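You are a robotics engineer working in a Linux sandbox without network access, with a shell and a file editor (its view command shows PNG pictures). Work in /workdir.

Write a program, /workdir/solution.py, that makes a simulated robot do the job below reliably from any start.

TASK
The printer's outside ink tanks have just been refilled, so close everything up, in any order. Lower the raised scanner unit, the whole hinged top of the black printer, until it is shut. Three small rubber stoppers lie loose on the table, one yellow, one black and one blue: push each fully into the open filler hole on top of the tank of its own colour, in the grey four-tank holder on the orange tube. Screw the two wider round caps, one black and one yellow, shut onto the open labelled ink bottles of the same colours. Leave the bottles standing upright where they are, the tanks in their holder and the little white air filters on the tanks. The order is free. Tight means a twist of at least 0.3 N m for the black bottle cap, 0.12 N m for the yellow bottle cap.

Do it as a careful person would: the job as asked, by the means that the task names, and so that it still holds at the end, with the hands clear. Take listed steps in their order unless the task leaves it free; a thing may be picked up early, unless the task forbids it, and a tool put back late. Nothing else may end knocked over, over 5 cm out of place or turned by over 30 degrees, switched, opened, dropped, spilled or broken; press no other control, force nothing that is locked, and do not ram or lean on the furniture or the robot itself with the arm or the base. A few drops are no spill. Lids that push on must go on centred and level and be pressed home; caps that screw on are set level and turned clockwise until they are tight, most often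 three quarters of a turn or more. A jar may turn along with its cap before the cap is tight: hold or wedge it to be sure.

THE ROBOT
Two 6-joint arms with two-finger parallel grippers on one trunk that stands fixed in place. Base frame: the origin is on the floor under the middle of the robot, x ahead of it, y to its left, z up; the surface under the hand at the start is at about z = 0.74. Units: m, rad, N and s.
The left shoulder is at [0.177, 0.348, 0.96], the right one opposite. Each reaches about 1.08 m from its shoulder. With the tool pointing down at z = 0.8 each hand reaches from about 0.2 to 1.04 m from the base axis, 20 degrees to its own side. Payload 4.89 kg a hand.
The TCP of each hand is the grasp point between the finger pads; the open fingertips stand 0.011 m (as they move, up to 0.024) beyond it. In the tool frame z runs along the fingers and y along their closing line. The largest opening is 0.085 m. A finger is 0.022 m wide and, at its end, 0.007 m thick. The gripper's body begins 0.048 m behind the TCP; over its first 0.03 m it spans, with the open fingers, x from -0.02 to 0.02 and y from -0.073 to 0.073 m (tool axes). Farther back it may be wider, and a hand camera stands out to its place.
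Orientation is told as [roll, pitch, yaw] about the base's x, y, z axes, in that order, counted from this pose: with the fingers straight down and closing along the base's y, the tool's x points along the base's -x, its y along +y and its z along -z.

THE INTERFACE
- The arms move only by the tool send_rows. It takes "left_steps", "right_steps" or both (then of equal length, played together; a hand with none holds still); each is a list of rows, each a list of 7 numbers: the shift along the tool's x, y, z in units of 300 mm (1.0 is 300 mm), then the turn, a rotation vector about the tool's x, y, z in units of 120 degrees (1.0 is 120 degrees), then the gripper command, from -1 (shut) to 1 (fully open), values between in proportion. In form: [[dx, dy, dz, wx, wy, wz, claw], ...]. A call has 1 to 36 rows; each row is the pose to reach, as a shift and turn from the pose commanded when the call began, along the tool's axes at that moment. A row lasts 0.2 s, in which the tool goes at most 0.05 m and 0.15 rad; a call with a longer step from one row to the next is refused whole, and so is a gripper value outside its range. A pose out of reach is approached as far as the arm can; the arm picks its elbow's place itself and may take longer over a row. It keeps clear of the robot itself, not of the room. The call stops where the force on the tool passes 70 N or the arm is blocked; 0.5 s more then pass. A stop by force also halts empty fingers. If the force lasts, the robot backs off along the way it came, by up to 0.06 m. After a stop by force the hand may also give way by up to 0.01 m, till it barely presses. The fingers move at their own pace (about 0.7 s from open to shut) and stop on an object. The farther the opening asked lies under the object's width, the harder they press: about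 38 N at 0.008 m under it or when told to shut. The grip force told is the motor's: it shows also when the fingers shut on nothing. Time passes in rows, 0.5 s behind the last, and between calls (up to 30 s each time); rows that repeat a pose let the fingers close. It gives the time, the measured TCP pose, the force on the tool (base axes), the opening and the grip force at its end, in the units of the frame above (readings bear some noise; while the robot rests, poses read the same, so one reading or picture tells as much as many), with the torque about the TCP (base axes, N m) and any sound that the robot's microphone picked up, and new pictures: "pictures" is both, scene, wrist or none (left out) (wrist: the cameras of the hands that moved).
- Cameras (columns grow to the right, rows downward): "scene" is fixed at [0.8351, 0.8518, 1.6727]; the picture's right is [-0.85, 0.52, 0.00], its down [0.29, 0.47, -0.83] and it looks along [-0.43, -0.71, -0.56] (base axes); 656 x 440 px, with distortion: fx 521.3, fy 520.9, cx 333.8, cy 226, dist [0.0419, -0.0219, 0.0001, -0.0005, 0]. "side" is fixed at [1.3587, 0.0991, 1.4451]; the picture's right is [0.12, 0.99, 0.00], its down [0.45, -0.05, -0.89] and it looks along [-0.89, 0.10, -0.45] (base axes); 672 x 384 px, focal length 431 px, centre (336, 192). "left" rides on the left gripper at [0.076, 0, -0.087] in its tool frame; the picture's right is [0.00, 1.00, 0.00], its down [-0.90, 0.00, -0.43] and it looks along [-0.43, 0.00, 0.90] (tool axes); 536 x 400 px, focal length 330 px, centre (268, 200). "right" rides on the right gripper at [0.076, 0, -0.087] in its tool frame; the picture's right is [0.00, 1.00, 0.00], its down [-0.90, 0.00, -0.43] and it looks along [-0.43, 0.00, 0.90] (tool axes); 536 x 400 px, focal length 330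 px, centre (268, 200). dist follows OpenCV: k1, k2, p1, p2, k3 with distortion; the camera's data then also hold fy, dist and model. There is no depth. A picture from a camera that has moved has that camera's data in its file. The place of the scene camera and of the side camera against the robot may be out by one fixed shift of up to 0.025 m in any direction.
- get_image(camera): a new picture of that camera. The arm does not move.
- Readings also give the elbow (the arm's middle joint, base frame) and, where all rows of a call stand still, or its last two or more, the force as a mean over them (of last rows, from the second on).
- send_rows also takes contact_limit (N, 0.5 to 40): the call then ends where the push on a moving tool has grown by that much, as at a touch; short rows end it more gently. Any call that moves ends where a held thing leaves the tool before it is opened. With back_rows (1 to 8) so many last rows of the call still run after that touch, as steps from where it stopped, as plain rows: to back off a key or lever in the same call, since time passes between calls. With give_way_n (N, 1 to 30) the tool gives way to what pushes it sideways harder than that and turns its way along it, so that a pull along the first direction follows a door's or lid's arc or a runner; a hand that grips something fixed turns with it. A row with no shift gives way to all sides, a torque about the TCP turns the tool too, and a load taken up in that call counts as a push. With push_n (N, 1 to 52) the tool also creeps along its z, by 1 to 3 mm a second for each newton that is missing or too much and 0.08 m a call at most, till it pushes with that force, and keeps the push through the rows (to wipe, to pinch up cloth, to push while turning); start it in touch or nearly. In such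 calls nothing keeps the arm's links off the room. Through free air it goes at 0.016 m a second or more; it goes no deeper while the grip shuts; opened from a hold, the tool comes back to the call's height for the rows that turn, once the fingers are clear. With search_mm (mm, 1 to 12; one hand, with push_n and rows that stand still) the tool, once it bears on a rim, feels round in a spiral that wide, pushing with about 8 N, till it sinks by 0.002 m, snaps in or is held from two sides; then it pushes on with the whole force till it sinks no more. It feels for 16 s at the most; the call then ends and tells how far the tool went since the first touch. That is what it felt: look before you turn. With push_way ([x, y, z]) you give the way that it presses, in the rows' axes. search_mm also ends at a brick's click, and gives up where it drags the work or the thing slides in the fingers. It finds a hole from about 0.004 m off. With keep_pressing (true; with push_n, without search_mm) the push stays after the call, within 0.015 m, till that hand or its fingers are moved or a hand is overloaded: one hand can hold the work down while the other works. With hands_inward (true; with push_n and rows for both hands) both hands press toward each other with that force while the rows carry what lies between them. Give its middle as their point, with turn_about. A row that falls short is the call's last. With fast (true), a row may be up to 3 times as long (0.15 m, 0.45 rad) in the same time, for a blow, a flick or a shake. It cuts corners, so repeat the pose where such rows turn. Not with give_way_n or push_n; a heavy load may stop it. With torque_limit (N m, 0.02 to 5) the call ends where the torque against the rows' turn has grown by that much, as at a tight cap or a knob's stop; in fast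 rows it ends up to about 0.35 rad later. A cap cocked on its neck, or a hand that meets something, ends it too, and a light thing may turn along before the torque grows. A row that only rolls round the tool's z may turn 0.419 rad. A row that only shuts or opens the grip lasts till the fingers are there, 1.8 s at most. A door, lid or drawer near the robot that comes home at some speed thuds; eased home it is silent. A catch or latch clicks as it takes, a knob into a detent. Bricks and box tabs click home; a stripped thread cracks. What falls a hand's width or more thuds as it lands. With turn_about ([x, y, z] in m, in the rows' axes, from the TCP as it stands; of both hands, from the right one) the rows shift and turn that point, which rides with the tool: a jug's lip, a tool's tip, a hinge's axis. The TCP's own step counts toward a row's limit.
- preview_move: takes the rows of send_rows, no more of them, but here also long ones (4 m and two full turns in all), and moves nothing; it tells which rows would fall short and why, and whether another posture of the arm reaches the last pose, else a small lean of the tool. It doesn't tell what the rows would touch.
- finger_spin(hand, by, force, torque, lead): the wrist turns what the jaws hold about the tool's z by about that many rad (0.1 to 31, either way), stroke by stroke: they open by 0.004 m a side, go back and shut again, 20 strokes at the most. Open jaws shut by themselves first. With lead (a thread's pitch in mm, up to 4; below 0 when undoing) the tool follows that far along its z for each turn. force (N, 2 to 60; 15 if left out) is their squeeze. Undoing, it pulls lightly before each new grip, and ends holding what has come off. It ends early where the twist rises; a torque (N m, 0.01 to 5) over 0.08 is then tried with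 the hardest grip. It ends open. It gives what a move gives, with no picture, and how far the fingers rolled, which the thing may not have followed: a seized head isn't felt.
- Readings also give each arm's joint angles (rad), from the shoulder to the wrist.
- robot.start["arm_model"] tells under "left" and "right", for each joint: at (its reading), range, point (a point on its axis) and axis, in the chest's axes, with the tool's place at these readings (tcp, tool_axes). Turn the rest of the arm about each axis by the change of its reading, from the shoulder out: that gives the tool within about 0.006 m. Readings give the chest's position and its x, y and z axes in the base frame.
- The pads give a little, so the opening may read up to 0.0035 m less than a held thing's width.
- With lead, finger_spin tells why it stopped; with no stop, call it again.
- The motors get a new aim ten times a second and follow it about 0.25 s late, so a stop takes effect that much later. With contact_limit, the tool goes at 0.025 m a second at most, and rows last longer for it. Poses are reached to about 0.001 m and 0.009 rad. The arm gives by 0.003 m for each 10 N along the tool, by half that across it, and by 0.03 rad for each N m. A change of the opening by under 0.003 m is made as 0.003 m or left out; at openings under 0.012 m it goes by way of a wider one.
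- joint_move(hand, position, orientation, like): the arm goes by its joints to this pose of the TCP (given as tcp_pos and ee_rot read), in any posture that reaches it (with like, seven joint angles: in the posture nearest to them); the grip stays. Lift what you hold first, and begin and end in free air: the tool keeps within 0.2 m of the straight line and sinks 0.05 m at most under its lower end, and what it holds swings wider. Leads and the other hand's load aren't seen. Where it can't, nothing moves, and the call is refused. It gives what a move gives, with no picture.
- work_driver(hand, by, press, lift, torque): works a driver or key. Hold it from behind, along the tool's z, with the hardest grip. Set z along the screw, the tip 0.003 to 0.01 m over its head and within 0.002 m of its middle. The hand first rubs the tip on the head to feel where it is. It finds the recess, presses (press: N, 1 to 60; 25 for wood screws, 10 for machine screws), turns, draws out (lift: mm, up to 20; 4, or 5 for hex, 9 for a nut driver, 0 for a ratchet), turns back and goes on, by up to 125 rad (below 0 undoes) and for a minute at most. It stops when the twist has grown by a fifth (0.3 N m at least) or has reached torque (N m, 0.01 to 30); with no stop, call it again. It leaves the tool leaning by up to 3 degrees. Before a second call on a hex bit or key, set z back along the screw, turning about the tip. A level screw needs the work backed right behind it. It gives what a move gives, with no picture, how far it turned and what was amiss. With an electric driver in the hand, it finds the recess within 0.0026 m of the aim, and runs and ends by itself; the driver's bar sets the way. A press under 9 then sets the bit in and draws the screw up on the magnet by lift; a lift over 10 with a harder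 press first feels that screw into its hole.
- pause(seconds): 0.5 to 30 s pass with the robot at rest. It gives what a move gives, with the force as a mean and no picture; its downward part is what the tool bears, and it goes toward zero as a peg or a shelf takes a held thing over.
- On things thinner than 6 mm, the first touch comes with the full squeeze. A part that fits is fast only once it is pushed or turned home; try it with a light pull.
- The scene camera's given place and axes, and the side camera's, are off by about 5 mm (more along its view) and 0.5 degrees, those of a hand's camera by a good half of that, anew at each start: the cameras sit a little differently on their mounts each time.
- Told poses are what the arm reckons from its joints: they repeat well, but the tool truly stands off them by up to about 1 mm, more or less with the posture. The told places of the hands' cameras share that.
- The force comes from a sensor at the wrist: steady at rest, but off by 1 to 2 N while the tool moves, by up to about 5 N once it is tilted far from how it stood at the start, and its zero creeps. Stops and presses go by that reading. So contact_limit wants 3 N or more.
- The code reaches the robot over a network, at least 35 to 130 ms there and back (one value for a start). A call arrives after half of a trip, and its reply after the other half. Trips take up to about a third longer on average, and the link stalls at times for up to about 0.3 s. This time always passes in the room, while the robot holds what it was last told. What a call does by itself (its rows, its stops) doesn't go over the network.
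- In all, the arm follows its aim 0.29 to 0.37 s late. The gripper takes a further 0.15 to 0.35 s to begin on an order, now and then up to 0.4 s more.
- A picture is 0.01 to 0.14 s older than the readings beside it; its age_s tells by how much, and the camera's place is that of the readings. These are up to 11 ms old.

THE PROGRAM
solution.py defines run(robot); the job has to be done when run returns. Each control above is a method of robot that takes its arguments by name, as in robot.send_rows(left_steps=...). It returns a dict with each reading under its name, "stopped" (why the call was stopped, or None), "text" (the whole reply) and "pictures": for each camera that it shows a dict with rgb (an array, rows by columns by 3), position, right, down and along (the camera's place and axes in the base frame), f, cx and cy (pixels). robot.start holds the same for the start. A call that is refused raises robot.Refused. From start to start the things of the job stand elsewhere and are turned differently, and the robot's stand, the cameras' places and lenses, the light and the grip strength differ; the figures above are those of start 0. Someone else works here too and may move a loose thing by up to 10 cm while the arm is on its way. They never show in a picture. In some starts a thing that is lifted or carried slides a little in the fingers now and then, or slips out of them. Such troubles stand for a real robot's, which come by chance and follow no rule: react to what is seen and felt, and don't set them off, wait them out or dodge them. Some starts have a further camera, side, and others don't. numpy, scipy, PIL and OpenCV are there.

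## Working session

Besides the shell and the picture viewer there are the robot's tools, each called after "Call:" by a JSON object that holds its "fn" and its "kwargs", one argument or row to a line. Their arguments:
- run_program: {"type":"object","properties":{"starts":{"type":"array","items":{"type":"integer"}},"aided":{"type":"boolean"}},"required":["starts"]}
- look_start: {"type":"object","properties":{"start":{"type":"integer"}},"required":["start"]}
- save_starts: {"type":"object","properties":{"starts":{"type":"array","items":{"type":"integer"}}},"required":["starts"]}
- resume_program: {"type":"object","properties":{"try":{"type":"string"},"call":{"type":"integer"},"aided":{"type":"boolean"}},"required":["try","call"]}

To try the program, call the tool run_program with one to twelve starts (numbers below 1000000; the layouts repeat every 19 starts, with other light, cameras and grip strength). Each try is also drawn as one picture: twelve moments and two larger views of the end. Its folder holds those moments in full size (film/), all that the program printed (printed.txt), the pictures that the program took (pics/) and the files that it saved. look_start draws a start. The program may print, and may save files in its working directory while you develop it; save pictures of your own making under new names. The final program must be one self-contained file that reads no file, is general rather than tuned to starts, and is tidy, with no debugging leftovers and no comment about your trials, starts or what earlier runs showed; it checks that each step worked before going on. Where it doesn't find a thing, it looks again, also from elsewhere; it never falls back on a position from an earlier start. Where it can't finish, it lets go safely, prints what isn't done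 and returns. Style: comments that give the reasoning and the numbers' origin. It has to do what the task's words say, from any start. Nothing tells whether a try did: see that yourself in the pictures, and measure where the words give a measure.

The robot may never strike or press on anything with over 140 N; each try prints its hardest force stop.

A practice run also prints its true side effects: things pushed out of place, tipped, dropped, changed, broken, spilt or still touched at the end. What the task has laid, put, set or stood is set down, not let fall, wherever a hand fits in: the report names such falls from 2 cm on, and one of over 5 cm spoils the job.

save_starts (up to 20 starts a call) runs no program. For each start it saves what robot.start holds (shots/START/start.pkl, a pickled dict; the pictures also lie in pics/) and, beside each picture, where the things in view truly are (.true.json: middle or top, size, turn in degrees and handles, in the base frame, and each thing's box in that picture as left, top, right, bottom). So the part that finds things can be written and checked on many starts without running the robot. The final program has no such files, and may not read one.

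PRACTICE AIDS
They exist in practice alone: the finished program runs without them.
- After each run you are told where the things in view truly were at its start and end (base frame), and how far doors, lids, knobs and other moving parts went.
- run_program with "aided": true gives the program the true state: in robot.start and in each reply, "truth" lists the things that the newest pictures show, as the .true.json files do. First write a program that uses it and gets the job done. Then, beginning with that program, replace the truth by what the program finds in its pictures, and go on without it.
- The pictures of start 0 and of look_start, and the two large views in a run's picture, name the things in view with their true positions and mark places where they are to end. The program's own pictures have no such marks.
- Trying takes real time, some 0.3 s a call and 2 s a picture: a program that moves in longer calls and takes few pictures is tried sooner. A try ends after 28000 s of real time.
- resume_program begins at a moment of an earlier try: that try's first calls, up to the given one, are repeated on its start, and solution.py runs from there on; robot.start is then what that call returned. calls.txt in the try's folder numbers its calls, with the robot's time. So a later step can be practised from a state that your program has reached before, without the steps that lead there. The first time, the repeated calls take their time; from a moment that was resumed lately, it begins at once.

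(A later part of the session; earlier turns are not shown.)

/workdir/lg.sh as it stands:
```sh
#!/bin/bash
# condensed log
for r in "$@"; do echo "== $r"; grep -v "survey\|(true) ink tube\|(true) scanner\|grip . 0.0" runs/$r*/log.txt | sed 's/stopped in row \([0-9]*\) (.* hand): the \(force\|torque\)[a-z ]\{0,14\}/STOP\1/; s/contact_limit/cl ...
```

```bash
cd /workdir && ./lg.sh 034_start27 | awk '/CAP black/{on=1} on{print}' | grep -v " fit \| end \| yaw [-0-9.]* Tz\|grip " | cut -c1-150 | head -120
```

```text
 251.1 #165 CAP black
 263.6 #172 measured right black cap [0.3296, -0.1306] err [-0.4, -0.6] angle -9 tilt 0 mount [3.4, -1.0, 0.2, 1.0, 3.5, 0.3]
 269.9 #178 neck 3 0.66 [-2.5, 0.6]
 269.9 #178 bottle right black bottle [0.3855, -0.1954] err [-0.5, -0.4]
 269.9 #178 PICK right black cap
 279.2 #182 r {'cl': 7} [ 0.3301 -0.1305 0.7663] yaw -0.00 F [0.5 0.3 1.1] Tz 0.04 op 0.0361 
 284.5 #186 (true) black bottle cap [0.405, -0.173, 0.901] tilt 0 [0.893, 0.91]
 284.5 #186 in hand black cap [0.1, 0.2, 18.9] tilt 0
 284.5 #186 neck 1 0.63 [2.9, 2.6]
 287.4 #188 r {'push_n': 7} [ 0.3825 -0.1924 0.8902] yaw 0.84 F [ 0.9 -0.2 0.7] Tz 0.03 op 0.0235 
 289.3 #189 r {'push_n': 7} [ 0.3833 -0.1925 0.8894] yaw 0.85 F [-0.2 -0.2 6.1] Tz 0.01 op 0.0235 
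 291.1 #190 r {'push_n': 7} [ 0.3834 -0.1926 0.8893] yaw 0.85 F [-0.7 0.2 6.5] Tz 0.01 op 0.0235 
 294.9 #193 r {'push_n': 7} [ 0.385 -0.1957 0.8859] yaw 0.85 F [0.4 0.4 1. ] Tz 0.04 op 0.0235 
 296.7 #194 r {'push_n': 7} [ 0.3852 -0.1958 0.88 ] yaw 0.85 F [ 0. -0.2 3. ] Tz 0.02 op 0.0235 
 298.6 #195 r {'push_n': 7} [ 0.3853 -0.1958 0.8799] yaw 0.85 F [-0.7 0.5 9.5] Tz 0.03 op 0.0235 
 301.2 #197 TIGHTEN right black
 311.6 #200 l {'cl': 8} [ 0.3802 -0.1951 0.8047] yaw -0.18 F [ 0.9 -2. 0.2] Tz 0.22 op 0.07 
 319.0 #204 r {'cl': 8} [ 0.3852 -0.1951 0.8764] yaw 0.84 F [0.3 0.5 1.5] Tz 0.03 op 0.0364 
 330.2 #207 r {'tl': 0.06, 'push_n': 6} [ 0.3854 -0.1957 0.8752] yaw -0.85 F [ 1.6 -2.9 6.3] Tz 0.05 op 0.0235 
 342.8 #213 r {'tl': 0.06} [ 0.3855 -0.195 0.8738] yaw 0.40 F [1.3 0.1 1. ] Tz 0.0 op 0.0232 STOP8
 429.2 #281 r {'tl': 0.06} [ 0.3861 -0.1956 0.874 ] yaw -0.08 F [ 1.1 -0.8 0.9] Tz -0.11 op 0.0232 STOP17
 461.7 #304 CAP yellow
 473.9 #311 measured left yellow cap [0.31, 0.2498] err [0.0, -0.2] angle 10 tilt 0 mount [-2.2, -0.8, 0.4, 0.8, -0.1, -4.0]
 480.8 #317 (true) black bottle cap [0.385, -0.195, 0.859] tilt 0 [0.851, 0.867]
 480.8 #317 neck 3 0.75 [-0.1, -0.2]
 480.8 #317 bottle left yellow bottle [0.4099, 0.0558] err [-0.1, -0.2]
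 480.8 #317 MOVE_ASIDE yellow cap left
 480.8 #317 PICK {'leeway': 0.007} left yellow cap
 489.9 #322 l {'cl': 7} [0.3102 0.2496 0.7684] yaw -0.01 F [-0.7 0. 0.6] Tz 0.01 op 0.0356 
 492.0 #324 SET_DOWN left
 499.1 #326 l {'cl': 6} [ 0.3649 -0.0603 0.7674] yaw 0.00 F [-0.5 -0.1 1.3] Tz 0.01 op 0.0232 STOP1
 504.7 #330 (true) yellow bottle cap [0.365, -0.06, 0.748] tilt 0 [0.74, 0.756]
 509.1 #334 measured left yellow cap [0.3649, -0.0603] err [-0.1, -0.3] angle 3 tilt 0 mount [-2.4, -0.8, 0.4, 0.8, 0.6, -3.7]
 515.6 #340 neck 3 0.73 [0.0, 0.1]
 515.6 #340 bottle left yellow bottle [0.4099, 0.0559] err [-0.1, -0.1]
 515.6 #340 PICK left yellow cap
 521.5 #344 l {'cl': 7} [ 0.3647 -0.0604 0.7663] yaw 0.00 F [ 0. 0. -0.5] Tz 0.02 op 0.0364 
 527.0 #348 (true) yellow bottle cap [0.43, 0.078, 0.904] tilt 0 [0.895, 0.912]
 527.0 #348 in hand yellow cap [0.5, -0.5, 15.8] tilt 0
 527.0 #348 neck 1 0.79 [0.2, 0.6]
 529.9 #350 l {'push_n': 7} [0.4069 0.0583 0.8874] yaw 0.84 F [-0.1 0.7 7.1] Tz 0.02 op 0.0232 
 531.8 #351 l {'push_n': 7} [0.4074 0.058 0.8874] yaw 0.84 F [0.3 0.2 5.5] Tz 0.03 op 0.0232 
 535.4 #354 l {'push_n': 7} [0.4095 0.0558 0.8778] yaw 0.84 F [ 0. -0.4 4.2] Tz 0.01 op 0.0232 
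 537.3 #355 l {'push_n': 7} [0.4099 0.0555 0.8778] yaw 0.84 F [-1.2 -0.6 8.6] Tz 0.0 op 0.0232 
 539.9 #357 TIGHTEN left yellow
 551.8 #360 r {'cl': 8} [0.4047 0.056 0.8046] yaw 0.01 F [-1.4 0.2 0.1] Tz 0.02 op 0.07 
 560.2 #364 l {'cl': 8} [0.4101 0.0557 0.8762] yaw 0.85 F [-0.2 -0.5 0.2] Tz 0.02 op 0.0364 
 573.1 #367 l {'tl': 0.06, 'push_n': 6} [0.41 0.0559 0.875 ] yaw -0.85 F [-1.8 1.3 7.6] Tz 0.05 op 0.0232 
 589.0 #373 l {'tl': 0.06} [0.4098 0.0562 0.8718] yaw -0.85 F [-1.1 1.9 -0.2] Tz 0.05 op 0.0232 
 603.7 #379 l {'tl': 0.06} [0.4093 0.0562 0.8721] yaw -0.06 F [-0.5 -0.5 -0.4] Tz -0.04 op 0.0235 STOP16
 635.4 #400 SHUT_SCANNER 
 638.1 #402 plate None
 640.3 #404 plate [0.8128 0.3435 1.0857]
 653.8 #407 l {'cl': 12} [0.7672 0.3442 0.9637] yaw 0.00 F [ 0.6 -1.7 1.7] Tz 0.13 op 0.0 STOP30eard: thud
 658.6 #410 PLUG cyan
 665.4 #413 (true) yellow bottle cap [0.41, 0.056, 0.859] tilt 0 [0.851, 0.867]
 681.4 #424 measured left cyan stopper [0.3566, 0.043] err [-1.4, -0.0] angle -151 tilt 90 mount [-2.4, -0.8, 0.4, 0.8, 0.6, -3.7]
 681.4 #424 TIP_UP left cyan stopper
 681.4 #424 PICK {'leeway': 0.007} left cyan stopper
 702.6 #429 l {'cl': 7} [0.3507 0.0398 0.7671] yaw 0.50 F [-0.2 -0.3 0.2] Tz 0.02 op 0.03 
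 704.8 #431 SET_DOWN {'tipped': False} left
 709.3 #433 l {'cl': 6} [ 0.3555 -0.0605 0.7657] yaw 0.00 F [ 1. -0.6 0.6] Tz 0.03 op 0.0157 STOP1
 714.8 #437 (true) cyan tank stopper [0.363, -0.062, 0.749] tilt 99 [0.734, 0.763]
 729.0 #447 measured left cyan stopper [0.3619, -0.0613] err [-1.1, 0.7] angle 151 tilt 90 mount [-2.4, -0.8, 0.4, 0.8, 0.6, -3.7]
 729.0 #447 TIP_UP left cyan stopper
 729.0 #447 PICK {'leeway': 0.007} left cyan stopper
 751.0 #452 l {'cl': 7} [ 0.3649 -0.0633 0.7656] yaw 2.64 F [-0.1 -0.3 -0.1] Tz 0.01 op 0.03 
 753.3 #454 SET_DOWN {'tipped': True} left
 761.2 #456 l {'cl': 6} [ 0.3004 -0.0218 0.7612] yaw -1.58 F [-2.9 0. 2.7] Tz -0.49 op 0.0165 STOP1
 768.1 #460 (true) cyan tank stopper [0.301, -0.007, 0.749] tilt 50 [0.733, 0.764]
 782.3 #470 measured left cyan stopper [0.3011, -0.0071] err [0.1, -0.1] angle -91 tilt 50 mount [-2.4, -0.8, 0.4, 0.8, 0.6, -3.7]
 782.3 #470 TIP_UP left cyan stopper
 782.3 #470 PICK {'leeway': 0.007} left cyan stopper
 798.5 #474 l {'cl': 7} [ 0.3009 -0.0046 0.7653] yaw -1.59 F [-0.3 0. 0.1] Tz 0.02 op 0.03 
 800.6 #476 SET_DOWN {'tipped': True} left
 806.3 #478 l {'cl': 6} [ 0.3001 -0.0212 0.7613] yaw -1.56 F [-2.8 -0.2 2.6] Tz -0.49 op 0.0168 STOP1
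 813.2 #482 (true) cyan tank stopper [0.302, -0.007, 0.748] tilt 0 [0.74, 0.757]
 827.5 #492 measured left cyan stopper [0.3024, -0.0071] err [0.4, -0.1] angle 89 tilt 0 mount [-2.4, -0.8, 0.4, 0.8, 0.6, -3.5]
 844.1 #498 tanks [[0.6, -1.2], [-0.5, 0.8], [-0.8, -0.5], [-0.3, 1.4]] turn 0.022 [0.56, 0.56, 0.69, 0.55]
 844.1 #498 PICK left cyan stopper
 857.3 #503 l {'cl': 7} [ 0.3021 -0.0027 0.7734] yaw 3.13 F [-0.3 -0.2 0.3] Tz 0.01 op 0.0165 
 861.1 #506 l {} [0.3232 0.0008 0.9197] yaw -2.83 F [-0.4 -0.8 0.3] Tz 0.03 op 0.0 stopped in row 6 (left hand): the held thing left th heard: thud
 861.1 #506 TROUBLE the left hand did not get to [0.556 0.044 0.895]: stopped in row 6 (left hand): the held thing left the tool; the commanded pose i
 861.1 #506 RECOVER 
 866.9 #509 (true) cyan tank stopper [0.412, -0.152, 0.749] tilt 50 [0.735, 0.762]
 876.2 #516 PLUG yellow
 899.5 #530 measured left yellow stopper [0.4215, -0.069] err [0.5, 0.0] angle -22 tilt 50 mount [-2.4, -0.8, 0.4, 0.8, 0.6, -3.5]
 899.5 #530 TIP_UP left yellow stopper
 899.5 #530 PICK {'leeway': 0.007} left yellow stopper
 917.0 #534 l {'cl': 7} [ 0.4186 -0.0678 0.765 ] yaw -0.39 F [ 0.4 -0.3 0.5] Tz 0.01 op 0.0297 
 919.1 #536 SET_DOWN {'tipped': True} left
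 926.0 #538 l {'cl': 6} [ 0.2896 -0.031 0.7613] yaw -1.57 F [-3.6 -0.1 3. ] Tz -0.52 op 0.0165 STOP1
 933.5 #542 (true) yellow tank stopper [0.291, -0.016, 0.748] tilt 0 [0.74, 0.757]
 947.9 #552 measured left yellow stopper [0.2913, -0.0159] err [0.3, 0.1] angle 69 tilt 0 mount [-2.5, -0.7, 0.5, 0.8, 0.6, -3.4]
 963.9 #558 tanks [[0.7, -1.2], [-0.4, 0.7], [-0.7, -0.5], [-0.4, 1.2]] turn 0.023 [0.57, 0.59, 0.68, 0.58]
 963.9 #558 PICK left yellow stopper
 972.1 #562 l {'cl': 7} [ 0.2929 -0.0121 0.7735] yaw -0.35 F [-0.2 -0.5 0.9] Tz 0.02 op 0.016 
 978.1 #566 (true) yellow tank stopper [0.508, 0.092, 0.869] tilt 1 [0.86, 0.878]
 978.1 #566 in hand yellow stopper [1.8, -5.3, 25.1] tilt 1
 978.1 #566 hole 0.61 [1.1, 0.3]
 981.0 #568 l {'push_n': 15} [0.505 0.0958 0.8496] yaw 0.81 F [ 0.2 1.3 12.2] Tz 0.04 op 0.0039 heard: snap
 982.5 #569 l {'push_n': 4} [0.5054 0.0956 0.8498] yaw 0.81 F [-0.2 0.5 5.3] Tz 0.02 op 0.0039 
 988.7 #573 l {'cl': 25} [0.505 0.0953 0.8567] yaw 0.81 F [-0.5 -0.3 3.2] Tz -0.01 op 0.0 STOP1
 989.8 #574 PLUG cyan
 993.5 #576 (true) yellow tank stopper [0.509, 0.091, 0.825] tilt 0 [0.816, 0.833]
1001.3 #582 measured left cyan stopper [0.4124, -0.1516] err [0.4, 0.4] angle -161 tilt 50 mount [-2.5, -0.7, 0.5, 0.8, 0.6, -3.4]
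1001.3 #582 TIP_UP left cyan stopper
1016.7 #588 neck 3 0.59 [1.2, 0.4]
1016.7 #588 bottle left black bottle [0.3852, -0.1956] err [0.2, -0.6]
1016.7 #588 PICK {'leeway': 0.007} left cyan stopper
1027.1 #593 l {'cl': 7} [ 0.4186 -0.1494 0.7672] yaw -2.81 F [0. 0.1 0.4] Tz 0.02 op 0.0305 
1029.2 #595 SET_DOWN {'tipped': False} left
1039.0 #598 l {'cl': 6} [ 0.4556 -0.0695 0.7668] yaw 0.00 F [ 0.5 -1. 1.3] Tz 0.05 op 0.0168 STOP1
1044.6 #602 (true) cyan tank stopper [0.465, -0.075, 0.749] tilt 50 [0.734, 0.764]
1061.1 #612 measured left cyan stopper [0.4652, -0.0744] err [0.2, 0.6] angle 29 tilt 50 mount [-2.5, -0.7, 0.5, 0.8, 0.6, -3.4]
1061.1 #612 TIP_UP left cyan stopper
1061.1 #612 PICK {'leeway': 0.007} left cyan stopper
1075.7 #616 l {'cl': 7} [ 0.4621 -0.0765 0.7653] yaw 0.51 F [-0.1 -0.1 0.4] Tz 0.03 op 0.0305 
1078.1 #618 SET_DOWN {'tipped': True} left
1086.2 #620 l {'cl': 6} [ 0.5226 -0.1005 0.7611] yaw -1.92 F [-2.8 -0.4 2.8] Tz -0.38 op 0.0168 STOP1
```

```bash
cd /workdir && cat src/30_desk.py
```

```text
# A plan for two hands at a bottle: the least gap that it leaves, the holding hand's TCP and tool axes,
# the yaw at which the turning hand begins each stroke, and where that hand waits.
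Hold = collections.namedtuple('Hold', 'score gap place tool yaw wait')


class Desk:
    """What has been found on the desk, and moves that keep clear of it."""
    # Each thing as upright cylinders (radius, height), a millimetre or two over its size.
    POSTS = {'bottle': [(0.022, 0.095), (0.014, 0.128)], 'tank': [(0.027, 0.099)],
             'cap': [(0.013, 0.017)], 'stopper': [(0.010, 0.017)]}

    def __init__(self, arms):
        self.arms = arms
        self.places = {}      # name -> (x, y)
        self.rough = set()    # the names that were seen from afar only, which is up to 8 mm off
        self.holder = None    # the middle of the tank holder
        self.holder_turn = 0.0
        self.bare = np.zeros((0, 2))   # spots where there is nothing but table

    def other(self, arm):
        return self.arms[1 - self.arms.index(arm)]

    def posts(self, without=()):
        """The known things as upright cylinders (x, y, radius, top)."""
        return [(*place, radius + 0.008 * (name in self.rough), TABLE + height)
                for name, place in self.places.items() if name not in without
                for radius, height in self.POSTS[name.split()[1]]]

    def gaps(self, arm, poses, opening, without=(), other=None):
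        """For each pose the least gap of arm and gripper to anything, or -1 if it is out of reach.
        `other` stands in for the other arm's present balls."""
        q, room = arm.chain.inverse([pose[0] for pose in poses], [pose[1] for pose in poses])
        middles, radii = arm.chain.balls(q, opening)
        x, z = middles[..., 0], middles[..., 2]
        others, other_radii = other or self.other(arm).balls()
        gaps = [gap_to_posts(middles, radii, self.posts(without)), gap_between(middles, radii, others, other_radii)]
        # The robot keeps clear of itself with margins of its own, and falls short of poses inside them:
        # 2.5 cm round each link (the balls over 4 cm), and 1 cm to the plate that it stands on.
        room[gap_between(middles, radii + 0.025 * (radii > 0.04), others, other_radii + 0.025 * (other_radii > 0.04)) < 0] = -1
        room[(np.linalg.norm(middles[:, 21:, None] - middles[:, None, :8], axis=3) - radii[21:, None] - radii[:8]).min((1, 2)) < 0.045] = -1
        room[(np.maximum(x - 0.17, z - 0.80) - radii).min(1) < 0.01] = -1
        for posture in arm.refused:
            room[np.abs(q - posture).max(1) < 0.1] = -1
        if self.holder is not None:
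            # Monitor, printer and spray bottle stand behind the work, up to 0.46 m high. The hands stay
            # in front of them, above them, or within a camera's swing of the tanks and their tube.
            aside = middles[..., 1] - self.holder[1]
            from_tanks = np.hypot(x - self.holder[0], aside - np.clip(aside, 0, 0.25))
            gaps.append((np.max([self.holder[0] + 0.07 - x, z - TABLE - 0.47, 0.135 - from_tanks], 0) - radii).min(1))
        gaps.append((z - radii)[:, radii > 0.01].min(1) - TABLE)   # only the fingers' ends may go down to the table
        return np.where(room > 0.03, np.min(gaps, 0), -1.0)

    def room_above(self, arm, poses, opening, without):
        """For each pose the least gap on the way straight down to it."""
        return np.min([self.gaps(arm, [(place + rise * UP, tool) for place, tool in poses], opening, without)
                       for rise in (0, 0.02, 0.045, 0.075, 0.11, 0.15)], 0)

    def in_sight(self, eye, target, without=(), margin=0.009):
        """Whether no bottle or tank stands between a camera and a point, or just beside that line."""
        ray = target + np.outer(np.linspace(0, 1, 40), eye - target)
        return gap_to_posts(ray[None], np.full(40, margin), [post for post in self.posts(without) if post[3] > TABLE + 0.05])[0] > 0

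    def travel(self, arm, place, tool, opening=None, without=()):
        """Go to a pose, directly or over the lowest height that clears everything."""
        start, end = (arm.aim_place, arm.aim_tool), (np.asarray(place, float), tool)
        width = max(arm.opening, opening or 0)
        ends = self.gaps(arm, [start, end], width, without)
        if ends[1] < 0:
            raise Trouble(f'the {arm.hand} hand cannot get to {np.round(place, 3)}')
        wanted = min(0.02, ends[1] - 0.001, max(ends[0], 0.0) - 0.001)
        best = (-np.inf, None)
        shift = arm.ROW_SHIFT / 2 if arm.load else arm.ROW_SHIFT   # so that a part that slips is not thrown
        # A load hangs up to 1 cm past the fingertips, so from or to a tight corner it goes over everything.
        low = () if arm.load and wanted < 0.02 else (None, 0.1, 0.14)
        for height in (*low, CARRY - TABLE, 0.24, 0.32, 0.42, 0.52):
            if height is None:
                poses = arm.sweep(start, end, shift)
            else:
                rise, drop = [(at(p, max(p[2], TABLE + height)), t) for p, t in (start, end)]
                poses = arm.line(*rise) + arm.sweep(rise, drop, shift) + arm.line(*end, start=drop)
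            halves = [((a[0] + b[0]) / 2, b[1]) for a, b in zip(poses, poses[1:])]
            gap = self.gaps(arm, poses + halves, width, without).min()
            if gap > best[0]:
                best = (gap, poses)
            if gap >= wanted:
                break
        if best[0] < min(wanted, 0.004):
            raise Trouble(f'the {arm.hand} hand has no free way to {np.round(place, 3)}')
        # The last pose is held for a row, so that a picture taken next finds the arm at rest.
        stopped = arm.follow(best[1] + best[1][-1:], opening)
        if stopped or np.linalg.norm(arm.place - end[0]) > 0.015:
            if 'held thing' not in (stopped or ''):
                arm.refused.append(arm.chain.inverse(*end)[0][0])
            raise Trouble(f'the {arm.hand} hand did not get to {np.round(place, 3)}: {stopped}')

    def park(self, arm):
        """Take an arm high up to its own side, clear of all the work."""
        if np.linalg.norm(arm.place - arm.home) > 0.02:
            self.travel(arm, arm.home, tool_axes(0), WIDE)

    def free_spots(self):
        """Bare spots, best first: a gripper's half width from the tall things, and between the two arms."""
        room = np.full(len(self.bare), 0.1)
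        for x, y, radius, top in self.posts():
            room = np.minimum(room, (np.linalg.norm(self.bare - (x, y), axis=1) - radius) * (1 if top > TABLE + 0.05 else 2.5))
        return self.bare[np.argsort(0.1 * np.linalg.norm(self.bare - (0.42, 0), axis=1) - room)]

    def choose_hold(self, holder, name):
        """How this hand best holds a bottle from the side while the other turns its cap from above."""
        screwer, place = self.other(holder), self.places[name]
        over = at(place, TABLE + CAP_GRIP + CAP_RISE)
        options = [(yaw, lean) for yaw in np.radians(np.arange(-110, 111, 10)) for lean in (1.02, 1.10)]
        tools = [tool_axes(*option) for option in options]
        # The TCP stays 6 mm short of the bottle's axis, which leaves the palm more room at the shoulder.
        poses = [(at(place, TABLE + BOTTLE_GRIP) - 0.006 * tool[:, 2], tool) for tool in tools]
        # While the holding hand comes in, the other waits at home or, if its shoulder is in the way
        # there, high over the bottle.
        parked = holder.balls_at([(holder.home, tool_axes(0))], WIDE)
        waits, ways = [screwer.home, at(place, TABLE + 0.5)], []
        for wait in waits:
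            waiting = screwer.balls_at([(wait, tool_axes(0))], WIDE)
            ways.append(np.min([self.gaps(holder, [(p - back * heading(yaw) + rise * UP, t) for (p, t), (yaw, _) in zip(poses, options)],
                                          BOTTLE_OPEN, [name], other=waiting)
                                for back, rise in ((0.025, 0.006), (0.05, 0.012), (0.05, 0.06), (0.05, 0.12))], 0))
            if self.gaps(screwer, [(wait, tool_axes(0))], WIDE, other=parked)[0] < 0.01:
                ways[-1][:] = -1
        way = np.max(ways, 0)
        # The desk is known to be bare only on the robot's side of the bottle, so the arm is to stay there.
        middles, radii = holder.chain.balls(holder.chain.inverse([p for p, _ in poses], tools)[0], 0)
        beyond = np.where((radii > 0.04) & (middles[..., 2] < TABLE + 0.35), middles[..., 0] + radii, 0).max(1) - place[0]
        holds = []
        for middle in np.radians([0, -30, 30, -60, 60]):
            strokes = [(over, tool_axes(middle + k * STROKE / 2)) for k in np.linspace(-1, 1, 7)]
            looks = [(at(place, TABLE + 0.24), tool) for _, tool in strokes]
            own = self.gaps(screwer, strokes + looks, CAP_OPEN, [name], other=parked).min()
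            gaps = np.minimum(np.minimum(way, own), self.gaps(holder, poses, 0.05, [name], other=screwer.balls_at(strokes, CAP_OPEN)))
            scores = gaps + 0.05 * np.minimum(way, 0.04) - 0.08 * np.maximum(beyond + 0.02, 0) - 0.001 * abs(middle)
            i = np.argmax(scores)
            holds.append(Hold(scores[i], gaps[i], *poses[i], middle + STROKE / 2, waits[int(ways[1][i] > ways[0][i] + 0.001)]))
        return max(holds, key=lambda hold: hold.score)
```

```bash
cd /workdir && grep -h "neck 1 \|  hole " runs/02[3-9]*/log.txt runs/03[1-4]*/log.txt | python -c "
import sys,re,numpy as np
for kind in ('neck','hole'): globals()[kind]=[]
for l in sys.stdin:
    m=re.search(r'(neck 1|hole) ([-0-9.]+) \[([-0-9.]+), ([-0-9.]+)\]',l)
    globals()[m[1].split()[0]].append((round(float(np.hypot(float(m[3]),float(m[4]))),1),float(m[2])))
print(sorted(neck)); print(sorted(hole))"; cat src/40_view.py
```

```text
[(0.1, 0.86), (0.1, 0.87), (0.2, 0.69), (0.2, 0.77), (0.2, 0.84), (0.2, 0.87), (0.2, 0.9), (0.4, 0.67), (0.4, 0.69), (0.4, 0.7), (0.4, 0.72), (0.4, 0.74), (0.4, 0.76), (0.4, 0.86), (0.4, 0.91), (0.5, 0.73), (0.5, 0.81), (0.5, 0.88), (0.5, 0.88), (0.5, 0.89), (0.6, 0.74), (0.6, 0.79), (0.7, 0.81), (0.8, 0.64), (0.8, 0.9), (0.9, 0.72), (0.9, 0.73), (0.9, 0.77), (1.1, 0.86), (1.2, 0.67), (1.2, 0.88), (2.6, 0.64), (3.9, 0.63)]
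[(0.1, 0.69), (0.2, 0.62), (0.2, 0.66), (0.2, 0.74), (0.3, 0.66), (0.3, 0.7), (0.4, 0.55), (0.4, 0.59), (0.4, 0.65), (0.4, 0.67), (0.4, 0.68), (0.4, 0.72), (0.5, 0.64), (0.5, 0.68), (0.5, 0.72), (0.5, 0.74), (0.6, 0.65), (0.6, 0.67), (0.6, 0.71), (0.7, 0.58), (0.7, 0.6), (0.7, 0.68), (0.7, 0.68), (0.7, 0.7), (0.7, 0.73), (0.7, 0.74), (0.8, 0.57), (0.8, 0.61), (0.8, 0.67), (0.8, 0.69), (0.9, 0.61), (0.9, 0.64), (0.9, 0.64), (0.9, 0.67), (0.9, 0.73), (1.0, 0.74), (1.1, 0.61), (1.1, 0.7), (1.2, 0.62), (1.3, 0.66), (1.4, 0.63), (1.5, 0.68), (1.6, 0.65)]


# ---- Seeing

class View:
    """A hand camera's picture, with the pose of the tool that it rode on."""

    def __init__(self, picture, place, tool, opening, mount):
        self.f, self.centre = picture['f'], np.array([picture['cx'], picture['cy']])
        self.tool = tool
        self.told = np.array(picture['position']), np.array([picture[k] for k in ('right', 'down', 'along')]).T
        self.remount(mount)
        # The table is the pale grey that fills most of the picture: it sets the white balance.
        rgb = np.asarray(picture['rgb'], np.float32) + 1
        light = rgb.mean(2)
        pale = (np.ptp(rgb, axis=2) < 0.35 * light) & (light >= np.percentile(light, 50))
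        grey = np.median(rgb[pale], 0) if pale.sum() > 500 else np.full(3, light.mean())
        self.rgb = (rgb / grey).astype(np.float32)
        self.tints = {}
        # 1 where the picture shows the room, 0 where the hand's own fingers may be.
        self.clear = np.ones(rgb.shape[:2], np.float32)
        for *middle, radius in gripper_balls(opening):
            if middle[2] > -0.06:
                point = place + tool @ middle
                u, v = self.project(point)
                cv2.circle(self.clear, (int(u), int(v)), int((radius + 0.005) / self.pixel_size(point)), 0, -1)

    def remount(self, mount):
        """Apply the camera's mounting error: a shift and a small turn, both in the tool frame."""
        self.position = self.told[0] + self.tool @ mount[:3]
        self.axes = turn(self.tool @ mount[3:]) @ self.told[1]

    def project(self, points):
        """The pixels at which these points appear."""
        local = (np.asarray(points) - self.position) @ self.axes
        return self.centre + self.f * local[..., :2] / np.maximum(local[..., 2:], 1e-3)

    def on_level(self, pixels, z):
        """Where the rays through these pixels meet the level plane at height z."""
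        pixels = np.asarray(pixels, float)
        rays = np.concatenate([(pixels - self.centre) / self.f, np.ones_like(pixels[..., :1])], -1) @ self.axes.T
        return self.position + rays * ((z - self.position[2]) / rays[..., 2:])

    def pixel_size(self, point):
        """How wide a pixel is at this point's distance."""
        return float((point - self.position) @ self.axes[:, 2]) / self.f

    def sample(self, image, points):
        """The image's values at a grid of points in the room."""
        pixels = self.project(points).astype(np.float32)
        return cv2.remap(image, pixels[..., 0], pixels[..., 1], cv2.INTER_LINEAR)

    def tint(self, colour):
        """How strongly each pixel has this colour: about 0 on the table, 0.5 to 1 on a thing."""
        if colour not in self.tints:
            light = cv2.GaussianBlur(self.rgb.mean(2), (0, 0), 1.5)
            # Closing wipes out everything narrower than a bottle and leaves the table's own shading.
            width = int(np.clip(0.055 * self.f / max(self.position[2] - TABLE - 0.06, 0.1), 31, 121)) | 1
            ground = cv2.blur(cv2.morphologyEx(light, cv2.MORPH_CLOSE, np.ones((width, width))), (9, 9))
            r, g, b = np.moveaxis(self.rgb / np.maximum(ground, 0.25)[..., None], 2, 0)
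            total = 0.5 + (r + g + b) / 6
            most, least = np.maximum(np.maximum(r, g), b), np.minimum(np.minimum(r, g), b)
            self.tints = {'cyan': (b - r) / total,
                          'magenta': (r - g - np.maximum(g - b, 0)) / total,
                          'yellow': (np.minimum(r, g) - b - 0.5 * np.maximum(r - g, 0)) / total,
                          'black': 1 - most - 0.5 * (most - least),
                          'any': 1 - least,
                          'pale': ((light > 0.33) & (most - least < 0.35 * most)).astype(np.float32)}
        return self.tints[colour]


def level_grid(middle, half, step, z):
    """Points on a level plane round a middle; rows run along x, columns along y."""
    xs, ys = (m + np.arange(-round(h / step), round(h / step) + 1) * step for m, h in zip(middle, np.broadcast_to(half, 2)))
    return np.dstack([*np.meshgrid(xs, ys, indexing='ij'), np.full((len(xs), len(ys)), z)])
```

```bash
cd /workdir && cat src/50_find.py
```

```text
def circle(radius, z, count=24):
    """Points on a level circle round the z axis."""
    angles = np.arange(count) * 2 * np.pi / count
    return np.c_[radius * np.cos(angles), radius * np.sin(angles), np.full(count, z)]


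# The loose things as convex parts, each a set of corners; the origin is under their middle, and a
# stopper's tab stands on its +x side.
SHAPES = {
    'stopper': [np.r_[circle(0.0069, 0), circle(0.0069, 0.0053)], np.r_[circle(0.0088, 0.0053), circle(0.0088, 0.0087)],
                np.array([(TAB_OFFSET + x, y, z) for x in (-0.0017, 0.0017) for y in (-0.004, 0.004) for z in (0.0087, 0.0165)])],
    'cap': [np.r_[circle(0.012, 0), circle(0.012, 0.016)]],
}
COMPASS = circle(1, 0, 32)[:, :2]   # the directions in which an outline's reach is taken


def resting(kind, tilt=0.0, roll=0.0):
    """A thing's shape on the table, turned about its own axis by roll and then tipped toward -x by tilt,
    with its middle over the origin."""
    parts = [(part - 0.0075 * UP) @ (turn([0, -tilt, 0]) @ turn(roll * UP)).T for part in SHAPES[kind]]
    return [part - min(other[:, 2].min() for other in parts) * UP for part in parts]


def blobs(view, colour):
    """The small things of this colour that lie free on the table: (place, outline in pixels)."""
    tint = cv2.GaussianBlur(view.tint(colour), (0, 0), 0.7)
    images = (tint, cv2.GaussianBlur(view.tint('any'), (0, 0), 0.7), view.clear, view.rgb.mean(2))
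    found = []
    # Shadows tint the table too, so several thresholds are tried.
    for level in ((0.35, 0.5, 0.62, 0.72) if colour == 'black' else (0.17, 0.3, 0.45)):
        for contour in cv2.findContours((tint > level).astype(np.uint8), cv2.RETR_LIST, cv2.CHAIN_APPROX_NONE)[0]:
            if len(contour) < 12 or cv2.contourArea(contour, oriented=True) > 0:   # a speck or a hole
                continue
            points = contour[:, 0].astype(float)
            middle = view.on_level(points.mean(0), HALF_UP)
            if view.pixel_size(middle) <= 0:
                continue
            widths = np.ptp(view.on_level(points, HALF_UP)[:, :2] @ COMPASS.T, axis=0)
            if not (0.008 < widths.min() < 0.03 and widths.max() < 0.045):
                continue
            # Each point is then moved to where the thing gives way to the table fastest, which a soft
            # shadow does not shift.
            points = ndimage.gaussian_filter1d(points, 1.5, axis=0, mode='wrap')
            along = np.roll(points, -1, 0) - np.roll(points, 1, 0)
            normals = along[:, ::-1] * [-1, 1] / (np.linalg.norm(along, axis=1, keepdims=True) + 1e-9)
            steps = np.arange(-4, 5.1, 0.25)
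            across = (points[:, None] + normals[:, None] * steps[:, None]).astype(np.float32)
            hue, solid, seen, bright = (cv2.remap(image, across[..., 0], across[..., 1], cv2.INTER_CUBIC) for image in images)
            fall = np.maximum(solid[:, :-6] - solid[:, 6:], 1e-3)
            points += normals * ((fall ** 4 * steps[3:-3]).sum(1) / (fall ** 4).sum(1))[:, None]
            sharpness = np.sqrt(fall.max(1)).mean() ** 2
            on_table = (hue[:, -1] < 0.5 * np.median(hue[:, 4])) & (bright[:, -1] > 0.3) & (seen[:, -1] > 0.5)
            if on_table.mean() > 0.75 and sharpness > 0.12:
                found.append((sharpness, view.on_level((points.min(0) + points.max(0)) / 2, HALF_UP)[:2], points))
    kept = []
    for _, place, points in sorted(found, key=lambda blob: -blob[0]):
        if all(np.linalg.norm(place - other) > 0.012 for other, _ in kept):
            kept.append((place, points))
    return kept


def outline_near(view, colour, place, within):
    """The outline of the thing of this colour that lies nearest to a place, or None."""
    near = [(np.linalg.norm(seen - place), outline) for seen, outline in blobs(view, colour)]
    distance, outline = min(near, key=lambda pair: pair[0], default=(np.inf, None))
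    return outline if distance < within else None


def outline_misses(view, outline, shape, place, rotation):
    """How far (m) each point of an outline lies outside the silhouette of a shape in this pose."""
    reach = outline @ COMPASS.T
    misses = [(reach - (view.project(place + part @ rotation.T) @ COMPASS.T).max(0)).max(1) for part in shape]
    return np.min(misses, 0) * view.pixel_size(place)


def end_evenness(views, middle, axis):
    """A cap's end at its darkest against its brightest, in the view that shows it most even.
    An open end has a dark part inside a bright rim in every view; the flat top is evenly lit in at least one."""
    across = np.linalg.svd(axis[None])[2][1:]
    face, rim = (middle + 0.008 * axis + np.concatenate([circle(radius, 0)[:, :2] for radius in radii]) @ across
                 for radii in ((0.002, 0.005, 0.007, 0.0085), (0.0106,)))
    best = 0.0
    for view in views:
        if (view.position - middle) @ axis > 0.15 * np.linalg.norm(view.position - middle):   # not seen edge-on
            light = cv2.GaussianBlur(view.rgb.max(2), (0, 0), 0.6)
            dark, bright = np.percentile(view.sample(light, face[None]), (15, 85))
            best = max(best, dark / max(bright, np.median(view.sample(light, rim[None])), 1e-3))
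    return best


def loose_things(views, colour, desk):
    """The stoppers and caps of a colour in these views, the best seen first: (sightings, kind, place).
    A blob in line with a bottle or tank is taken for a part of that."""
    sightings = [(place, np.ptp(view.on_level(outline, HALF_UP)[:, :2] @ COMPASS.T, axis=0).min())
                 for view in views for place, outline in blobs(view, colour)
                 if desk.in_sight(view.position, at(place, HALF_UP), margin=0)]
    things = []
    while sightings:
        # Two cameras can disagree by 14 mm; the stoppers are 18 mm wide and the caps 24.
        group = [s for s in sightings if np.linalg.norm(s[0] - sightings[0][0]) < 0.014]
        sightings = [s for s in sightings if np.linalg.norm(s[0] - sightings[0][0]) >= 0.014]
        width = np.median([s[1] for s in group])
        if 0.0125 < width < 0.028:
            things.append((len(group), 'stopper' if width < 0.02 else 'cap', np.mean([s[0] for s in group], 0)))
    return sorted(things, key=lambda thing: -thing[0])


def ring_means(view, colour, grid, outer, inner=-1):
    """For each grid point the mean tint between two radii round it; nan where the view hides most of that."""
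    step = grid[1, 0, 0] - grid[0, 0, 0]
    span = np.arange(-int(outer / step), int(outer / step) + 1) * step
    radii = np.hypot(*np.meshgrid(span, span))
    kernel = ((radii <= outer) & (radii > inner)).astype(np.float32)
    seen = view.sample(view.clear, grid)
    total, share = (cv2.filter2D(image, -1, kernel / kernel.sum())
                    for image in (seen * view.sample(np.clip(view.tint(colour), 0, 1), grid), seen))
    return np.where(share > 0.7, total / np.maximum(share, 0.1), np.nan)


def over_views(maps):
    """The mean of maps that have gaps, with half a vote for 0, so that one view alone counts for less."""
    return np.nansum(maps, 0) / (np.isfinite(maps).sum(0) + 0.5)


def edge_votes(view, grid, radius, squareness=2.0, angle=0.0):
    """For each grid point, how well the picture's edges run along a level outline round it (1 at best).
    Only their direction counts, since the clear plastic makes them faint and their contrast changes sides.
    The outline is a circle or, with a squareness over 2, a rounded square."""
    step, size = grid[1, 0, 0] - grid[0, 0, 0], len(grid)
    pad = int(1.3 * radius / step) + 8
    wide = level_grid(grid[..., :2].mean((0, 1)), (size // 2 + pad) * step, step, grid[0, 0, 2])
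    image = cv2.GaussianBlur(np.sqrt(view.sample(view.rgb, wide)), (0, 0), 0.0005 / step)
    slope = (np.gradient(image, axis=0) + 1j * np.gradient(image, axis=1)) * 0.001 / step
    # Squaring doubles the angle, so opposite slopes agree; 0.03 per mm is about the pictures' grain.
    field = (slope ** 2).sum(2) / ((np.abs(slope) ** 2).sum(2) + 0.03 ** 2) * view.sample(view.clear, wide)
    ways = circle(1, 0, 72)[:, :2]
    rim = ways * radius / (np.abs(ways) ** squareness).sum(1, keepdims=True) ** (1 / squareness)
    rim, normals = (p @ [1, 1j] * np.exp(1j * angle) for p in (rim, np.sign(rim) * np.abs(rim) ** (squareness - 1)))
    votes = np.zeros((size, size))
    for point, normal in zip(rim / step, normals / np.abs(normals)):
        i, j = pad + round(point.real), pad + round(point.imag)
        votes += (field[i:i + size, j:j + size] / normal ** 2).real
    return votes / len(rim)


def best_of(grid, votes):
    """The highest vote, and its place as the middle of the top of its peak."""
    peak = np.unravel_index(votes.argmax(), votes.shape)
    weights = np.maximum(votes - 0.9 * votes[peak], 0) * (np.linalg.norm(grid - grid[peak], axis=2) < 0.002) + 1e-12
    return votes[peak], np.tensordot(weights, grid[..., :2], 2) / weights.sum()


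def tank_corner(colour, angle):
    """The way from the holder's middle to a tank's, when the holder is turned by this angle."""
    return turn(angle * UP)[:2, :2] @ TANK_CORNERS[colour] * TANK_SPACING / 2


def find_holder(views):
    """Where all four inks stand in their square: (score, the holder's middle, its turn)."""
    grid = level_grid((0.55, 0), (0.35, 0.7), 0.002, TABLE + TANK_INK)
    maps = {colour: over_views([ring_means(view, colour, grid, 0.012) for view in views]) for colour in TANK_CORNERS}
    best = (0, None, 0)
    for angle in np.radians(np.arange(-180, 180, 6)):
        product = 1
        for colour, inks in maps.items():
            shift = tank_corner(colour, angle) / 0.002
            product = product * cv2.warpAffine(inks, np.c_[np.eye(2), -shift[::-1]], grid.shape[1::-1])
        i = np.unravel_index(product.argmax(), product.shape)
        if product[i] > best[0]:
            best = (product[i], grid[i][:2], angle)
    return best[0] ** 0.25, best[1], best[2]


def find_hole(views, colour, near, angle, within):
    """A tank's filler hole from close views: (score, place). Three outlines vote: the hole's rim,
    the filter's disc, which stands toward the holder's middle, and the tank's shoulder."""
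    inward = -tank_corner(colour, angle) * 0.0106 / (TANK_SPACING / 2)
    # weight, shift, height, radius, squareness
    outlines = ((0.4, 0, 0.080, 0.0076, 2.6), (0.35, inward, 0.088, 0.0058, 2.0), (0.25, 0, 0.070, 0.0196, 2.6))
    votes = sum(weight * edge_votes(view, level_grid(near + shift, within, 0.0003, TABLE + height), radius, squareness, angle)
                for view in views for weight, shift, height, radius, squareness in outlines)
    return best_of(level_grid(near, within, 0.0003, 0), votes / len(views))


def find_neck(views, near, within, step=0.0003, capped=False):
    """A bottle's axis by the coloured ring at the foot of its clear neck, and by its cap's top if that
    is on: (score, place)."""
    # weight, height, radius
    outlines = ((0.4, 0.1065, 0.0118), (0.6, 0.128, 0.012)) if capped else ((0.7, 0.1065, 0.0118), (0.3, 0.1065, 0.009))
    votes = sum(weight * edge_votes(view, level_grid(near, within, step, TABLE + height), radius)
                for view in views for weight, height, radius in outlines)
    return best_of(level_grid(near, within, step, 0), votes / len(views))


def bottle_places(views, colour):
    """Likely places of a bottle, best first: a round ink surface with a neck over it and pale table all around."""
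    grid = level_grid((0.5, 0), (0.35, 0.7), 0.002, TABLE + BOTTLE_INK)
    ink = over_views([ring_means(view, colour, grid, 0.017) for view in views])
    around = over_views([ring_means(view, 'pale', grid, 0.055, 0.03) for view in views])
    score = ink * np.clip(around / 0.55, 0, 1) ** 2
    found = []
    for i, j in np.argwhere((score == ndimage.maximum_filter(score, 21)) & (score > 0.3)):
        place = grid[i, j, :2]
        # Each view looks for the neck by itself, since they differ by more than the ring is thick.
        necks = [max(find_neck([view], place, 0.012, 0.001, capped)[0] for capped in (False, True)) for view in views
                 if view.sample(view.clear, level_grid(place, 0.012, 0.004, TABLE + 0.1065)).min() > 0.5]
        if necks and np.mean(necks) > 0.3:
            found.append((score[i, j] * np.mean(necks), place))
    return [place for _, place in sorted(found, key=lambda pair: -pair[0])]


def bare_spots(views):
    """Places in front of the robot with nothing but pale table for 3 cm around."""
    grid = level_grid((0.42, 0), (0.16, 0.3), 0.002, TABLE)
    pale = np.fmax.reduce([ring_means(view, 'pale', grid, 0.03) for view in views])
    return grid[::5, ::5, :2][pale[::5, ::5] > 0.97]


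def white_words(view):
    """Pixel middles and widths of the small white patches that lie level on a dark ground."""
    light = cv2.morphologyEx(view.rgb.min(2), cv2.MORPH_CLOSE, np.ones((1, 5)))   # joins the letters
    light = cv2.morphologyEx(light, cv2.MORPH_OPEN, np.ones((3, 9)))              # drops glints on edges
    ground = cv2.morphologyEx(light, cv2.MORPH_OPEN, np.ones((13, 13)))
    peak = cv2.dilate(light, np.ones((9, 21)))
    mask = (light > (ground + peak) / 2) & (peak > 2 * ground + 0.2 * np.percentile(light, 99))
    _, _, boxes, middles = cv2.connectedComponentsWithStats(mask.astype(np.uint8))
    return [(middle, width) for (_, _, width, height, _), middle in zip(boxes[1:], middles[1:]) if 2.5 * height < width < 60]


def find_name_plate(views):
    """Where two views agree on the maker's name on the raised scanner unit's front, or None."""
    found = []
    for a, b in itertools.combinations(views, 2):
        for (pixel_a, width_a), (pixel_b, width_b) in itertools.product(white_words(a), white_words(b)):
            rays = [view.on_level(pixel, 0.0) - view.position for view, pixel in ((a, pixel_a), (b, pixel_b))]
            reach = np.linalg.lstsq(np.c_[rays[0], -rays[1]], b.position - a.position, rcond=None)[0]
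            on_a, on_b = a.position + reach[0] * rays[0], b.position + reach[1] * rays[1]
            widths = np.array([width_a * a.pixel_size(on_a), width_b * b.pixel_size(on_b)])
            error = max(np.linalg.norm(on_a - on_b), np.abs(widths - NAME_WIDTH).max())
            if error < 0.007 and 0.22 < on_a[2] - TABLE < 0.42:
                found.append((error, (on_a + on_b) / 2))
    return min(found, key=lambda pair: pair[0], default=(0, None))[1]


# A shape fitted to outlines: the sum that was made least, the typical miss of an outline (m), the shape,
# its place and turn on the table, the camera's mounting error, and the slopes of the sum's terms.
Fit = collections.namedtuple('Fit', 'cost miss shape place angle mount slopes')


class Camera:
    """A hand's camera. It sits a few millimetres off its told place, which is too much for these small
    parts, so it learns how it sits from each loose thing that it sees from several sides."""

    def __init__(self, arm):
        self.arm = arm
        self.mount = np.zeros(6)
        self.certainty = np.diag([1 / 0.003] * 3 + [1 / 0.006] * 3)   # from the errors that the interface names
        self.trained = False

    def look(self):
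        """A new view from where the hand is."""
        arm = self.arm
        return View(arm.robot.get_image(camera=arm.hand)['pictures'][arm.hand], arm.place, arm.tool, arm.opening, self.mount)

    def fit(self, sightings, shape, place, angle=None):
        """Fit a shape on the table to its outlines. Without a given angle, that and the mount are fitted too."""
        def outlines(x):
            point = at(x[6:8], TABLE)
            for view, outline in sightings:
                view.remount(x[:6])
                # The last unknown is how many pixels the blur adds to an outline.
                yield outline_misses(view, outline, shape, point, turn(x[8] * UP)) - x[9] * view.pixel_size(point)

        def misses(x):
            # Each outline, whatever its length, tells the place to about 0.4 mm. Where a hard shadow has
            # joined it, it is far off, so large misses count with their logarithm only (Cauchy's loss).
            return np.concatenate([np.sign(part) * np.sqrt(np.log1p((part / 0.0004) ** 2) * 2 / len(part)) for part in outlines(x)]
                                  + [self.certainty @ (x[:6] - self.mount), [x[9] / 0.5, x[8] / 100]])

        def descend(begin):
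            # A tab hidden inside the outline gives the angle no slope, so all angles are tried in between.
            x, angles = np.r_[self.mount, place, begin, 0], np.radians(np.arange(-180, 180, 10))
            for round_ in range(3):
                if round_:
                    x[8] = angles[np.argmin([(misses(np.r_[x[:8], a, x[9]]) ** 2).sum() for a in angles])]
                result = least_squares(misses, x, x_scale=[1e-3] * 8 + [0.1, 0.1], max_nfev=12)
                x = result.x
            return result

        if angle is not None:
            result = least_squares(lambda p: misses(np.r_[self.mount, p, angle, 0]), place, x_scale=1e-3)
            x = np.r_[self.mount, result.x, angle, 0]
        else:
            result = min(map(descend, np.radians([-135, -45, 45, 135])), key=lambda result: result.cost)
            x = result.x
        miss = np.median([np.percentile(np.abs(part), 60) for part in outlines(x)])
        return Fit(result.cost, miss, shape, x[6:8], x[8], x[:6], result.jac)

    def learn(self, fit):
        """Keep a fit's mounting error, and how sure it is, as the start for the next fit."""
        spread = np.linalg.inv(fit.slopes.T @ fit.slopes)[:6, :6]
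        self.mount, self.certainty = fit.mount, np.linalg.cholesky(np.linalg.inv(spread)).T
        self.trained = True
```

```bash
cd /workdir && cat > dev/s1.py <<'EOF'
import numpy as np
from scipy import ndimage
rng=np.random.default_rng(0)
x,y=np.mgrid[-8:8.01:.2,-4:4.01:.2]; pts=np.dstack([x,y])
def trial(r,catch,sig,slide,n=80):
    t=rng.normal(0,sig,2)+[rng.uniform(-4,4)*slide,0]
    ch=np.exp(-(x*x+y*y)/2/0.9**2)+0.04*np.exp(-(x/3)**2/2-(y/1.2)**2/2)
    for k in range(n):
        a=pts[np.unravel_index(ndimage.gaussian_filter(ch,catch/0.4).argmax(),ch.shape)]
        p=a+rng.normal(0,.35,2)
        if np.linalg.norm(p-t)<r: return k+1
        t=t+rng.normal(0,.07,2)
        for q,s in ((a,0.3),(p,0.9)): ch=ch*(1-s*np.exp(-(np.linalg.norm(pts-q,axis=2)/catch)**4))
    return n+1
for r in (0.45,0.6,0.8):
  for catch in (0.5,0.6,0.7):
    for sig,slide in ((0.65,0),(1.0,0),(0.65,1)):
        k=np.array([trial(r,catch,sig,slide) for _ in range(250)])
        print(f'r {r} catch {catch} sig {sig} slide {slide}: mean {k.mean():.1f} >30 {np.mean(k>30):.2f} >50 {np.mean(k>50):.2f} >80 {np.mean(k>80):.2f}',end=' | ')
    print()
EOF
python dev/s1.py
```

```text
r 0.45 catch 0.5 sig 0.65 slide 0: mean 10.3 >30 0.09 >50 0.02 >80 0.01 | r 0.45 catch 0.5 sig 1.0 slide 0: mean 20.9 >30 0.24 >50 0.12 >80 0.08 | r 0.45 catch 0.5 sig 0.65 slide 1: mean 39.9 >30 0.53 >50 0.40 >80 0.21 | 
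r 0.45 catch 0.6 sig 0.65 slide 0: mean 15.0 >30 0.15 >50 0.10 >80 0.06 | r 0.45 catch 0.6 sig 1.0 slide 0: mean 24.4 >30 0.26 >50 0.20 >80 0.14 | r 0.45 catch 0.6 sig 0.65 slide 1: mean 40.8 >30 0.55 >50 0.41 >80 0.25 | 
r 0.45 catch 0.7 sig 0.65 slide 0: mean 17.8 >30 0.19 >50 0.13 >80 0.08 | r 0.45 catch 0.7 sig 1.0 slide 0: mean 23.9 >30 0.26 >50 0.20 >80 0.14 | r 0.45 catch 0.7 sig 0.65 slide 1: mean 37.3 >30 0.47 >50 0.34 >80 0.22 | 
r 0.6 catch 0.5 sig 0.65 slide 0: mean 5.5 >30 0.01 >50 0.00 >80 0.00 | r 0.6 catch 0.5 sig 1.0 slide 0: mean 12.3 >30 0.12 >50 0.04 >80 0.02 | r 0.6 catch 0.5 sig 0.65 slide 1: mean 34.6 >30 0.48 >50 0.32 >80 0.12 | 
r 0.6 catch 0.6 sig 0.65 slide 0: mean 5.2 >30 0.01 >50 0.00 >80 0.00 | r 0.6 catch 0.6 sig 1.0 slide 0: mean 11.5 >30 0.08 >50 0.04 >80 0.03 | r 0.6 catch 0.6 sig 0.65 slide 1: mean 26.9 >30 0.35 >50 0.19 >80 0.06 | 
r 0.6 catch 0.7 sig 0.65 slide 0: mean 6.5 >30 0.04 >50 0.01 >80 0.00 | r 0.6 catch 0.7 sig 1.0 slide 0: mean 11.3 >30 0.08 >50 0.04 >80 0.03 | r 0.6 catch 0.7 sig 0.65 slide 1: mean 23.8 >30 0.29 >50 0.14 >80 0.08 | 
r 0.8 catch 0.5 sig 0.65 slide 0: mean 3.4 >30 0.00 >50 0.00 >80 0.00 | r 0.8 catch 0.5 sig 1.0 slide 0: mean 9.0 >30 0.07 >50 0.03 >80 0.02 | r 0.8 catch 0.5 sig 0.65 slide 1: mean 29.3 >30 0.41 >50 0.28 >80 0.08 | 
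r 0.8 catch 0.6 sig 0.65 slide 0: mean 2.7 >30 0.00 >50 0.00 >80 0.00 | r 0.8 catch 0.6 sig 1.0 slide 0: mean 7.9 >30 0.05 >50 0.02 >80 0.01 | r 0.8 catch 0.6 sig 0.65 slide 1: mean 22.5 >30 0.32 >50 0.12 >80 0.01 | 
r 0.8 catch 0.7 sig 0.65 slide 0: mean 2.6 >30 0.00 >50 0.00 >80 0.00 | r 0.8 catch 0.7 sig 1.0 slide 0: mean 8.0 >30 0.05 >50 0.03 >80 0.01 | r 0.8 catch 0.7 sig 0.65 slide 1: mean 17.1 >30 0.21 >50 0.05 >80 0.02 | 
```

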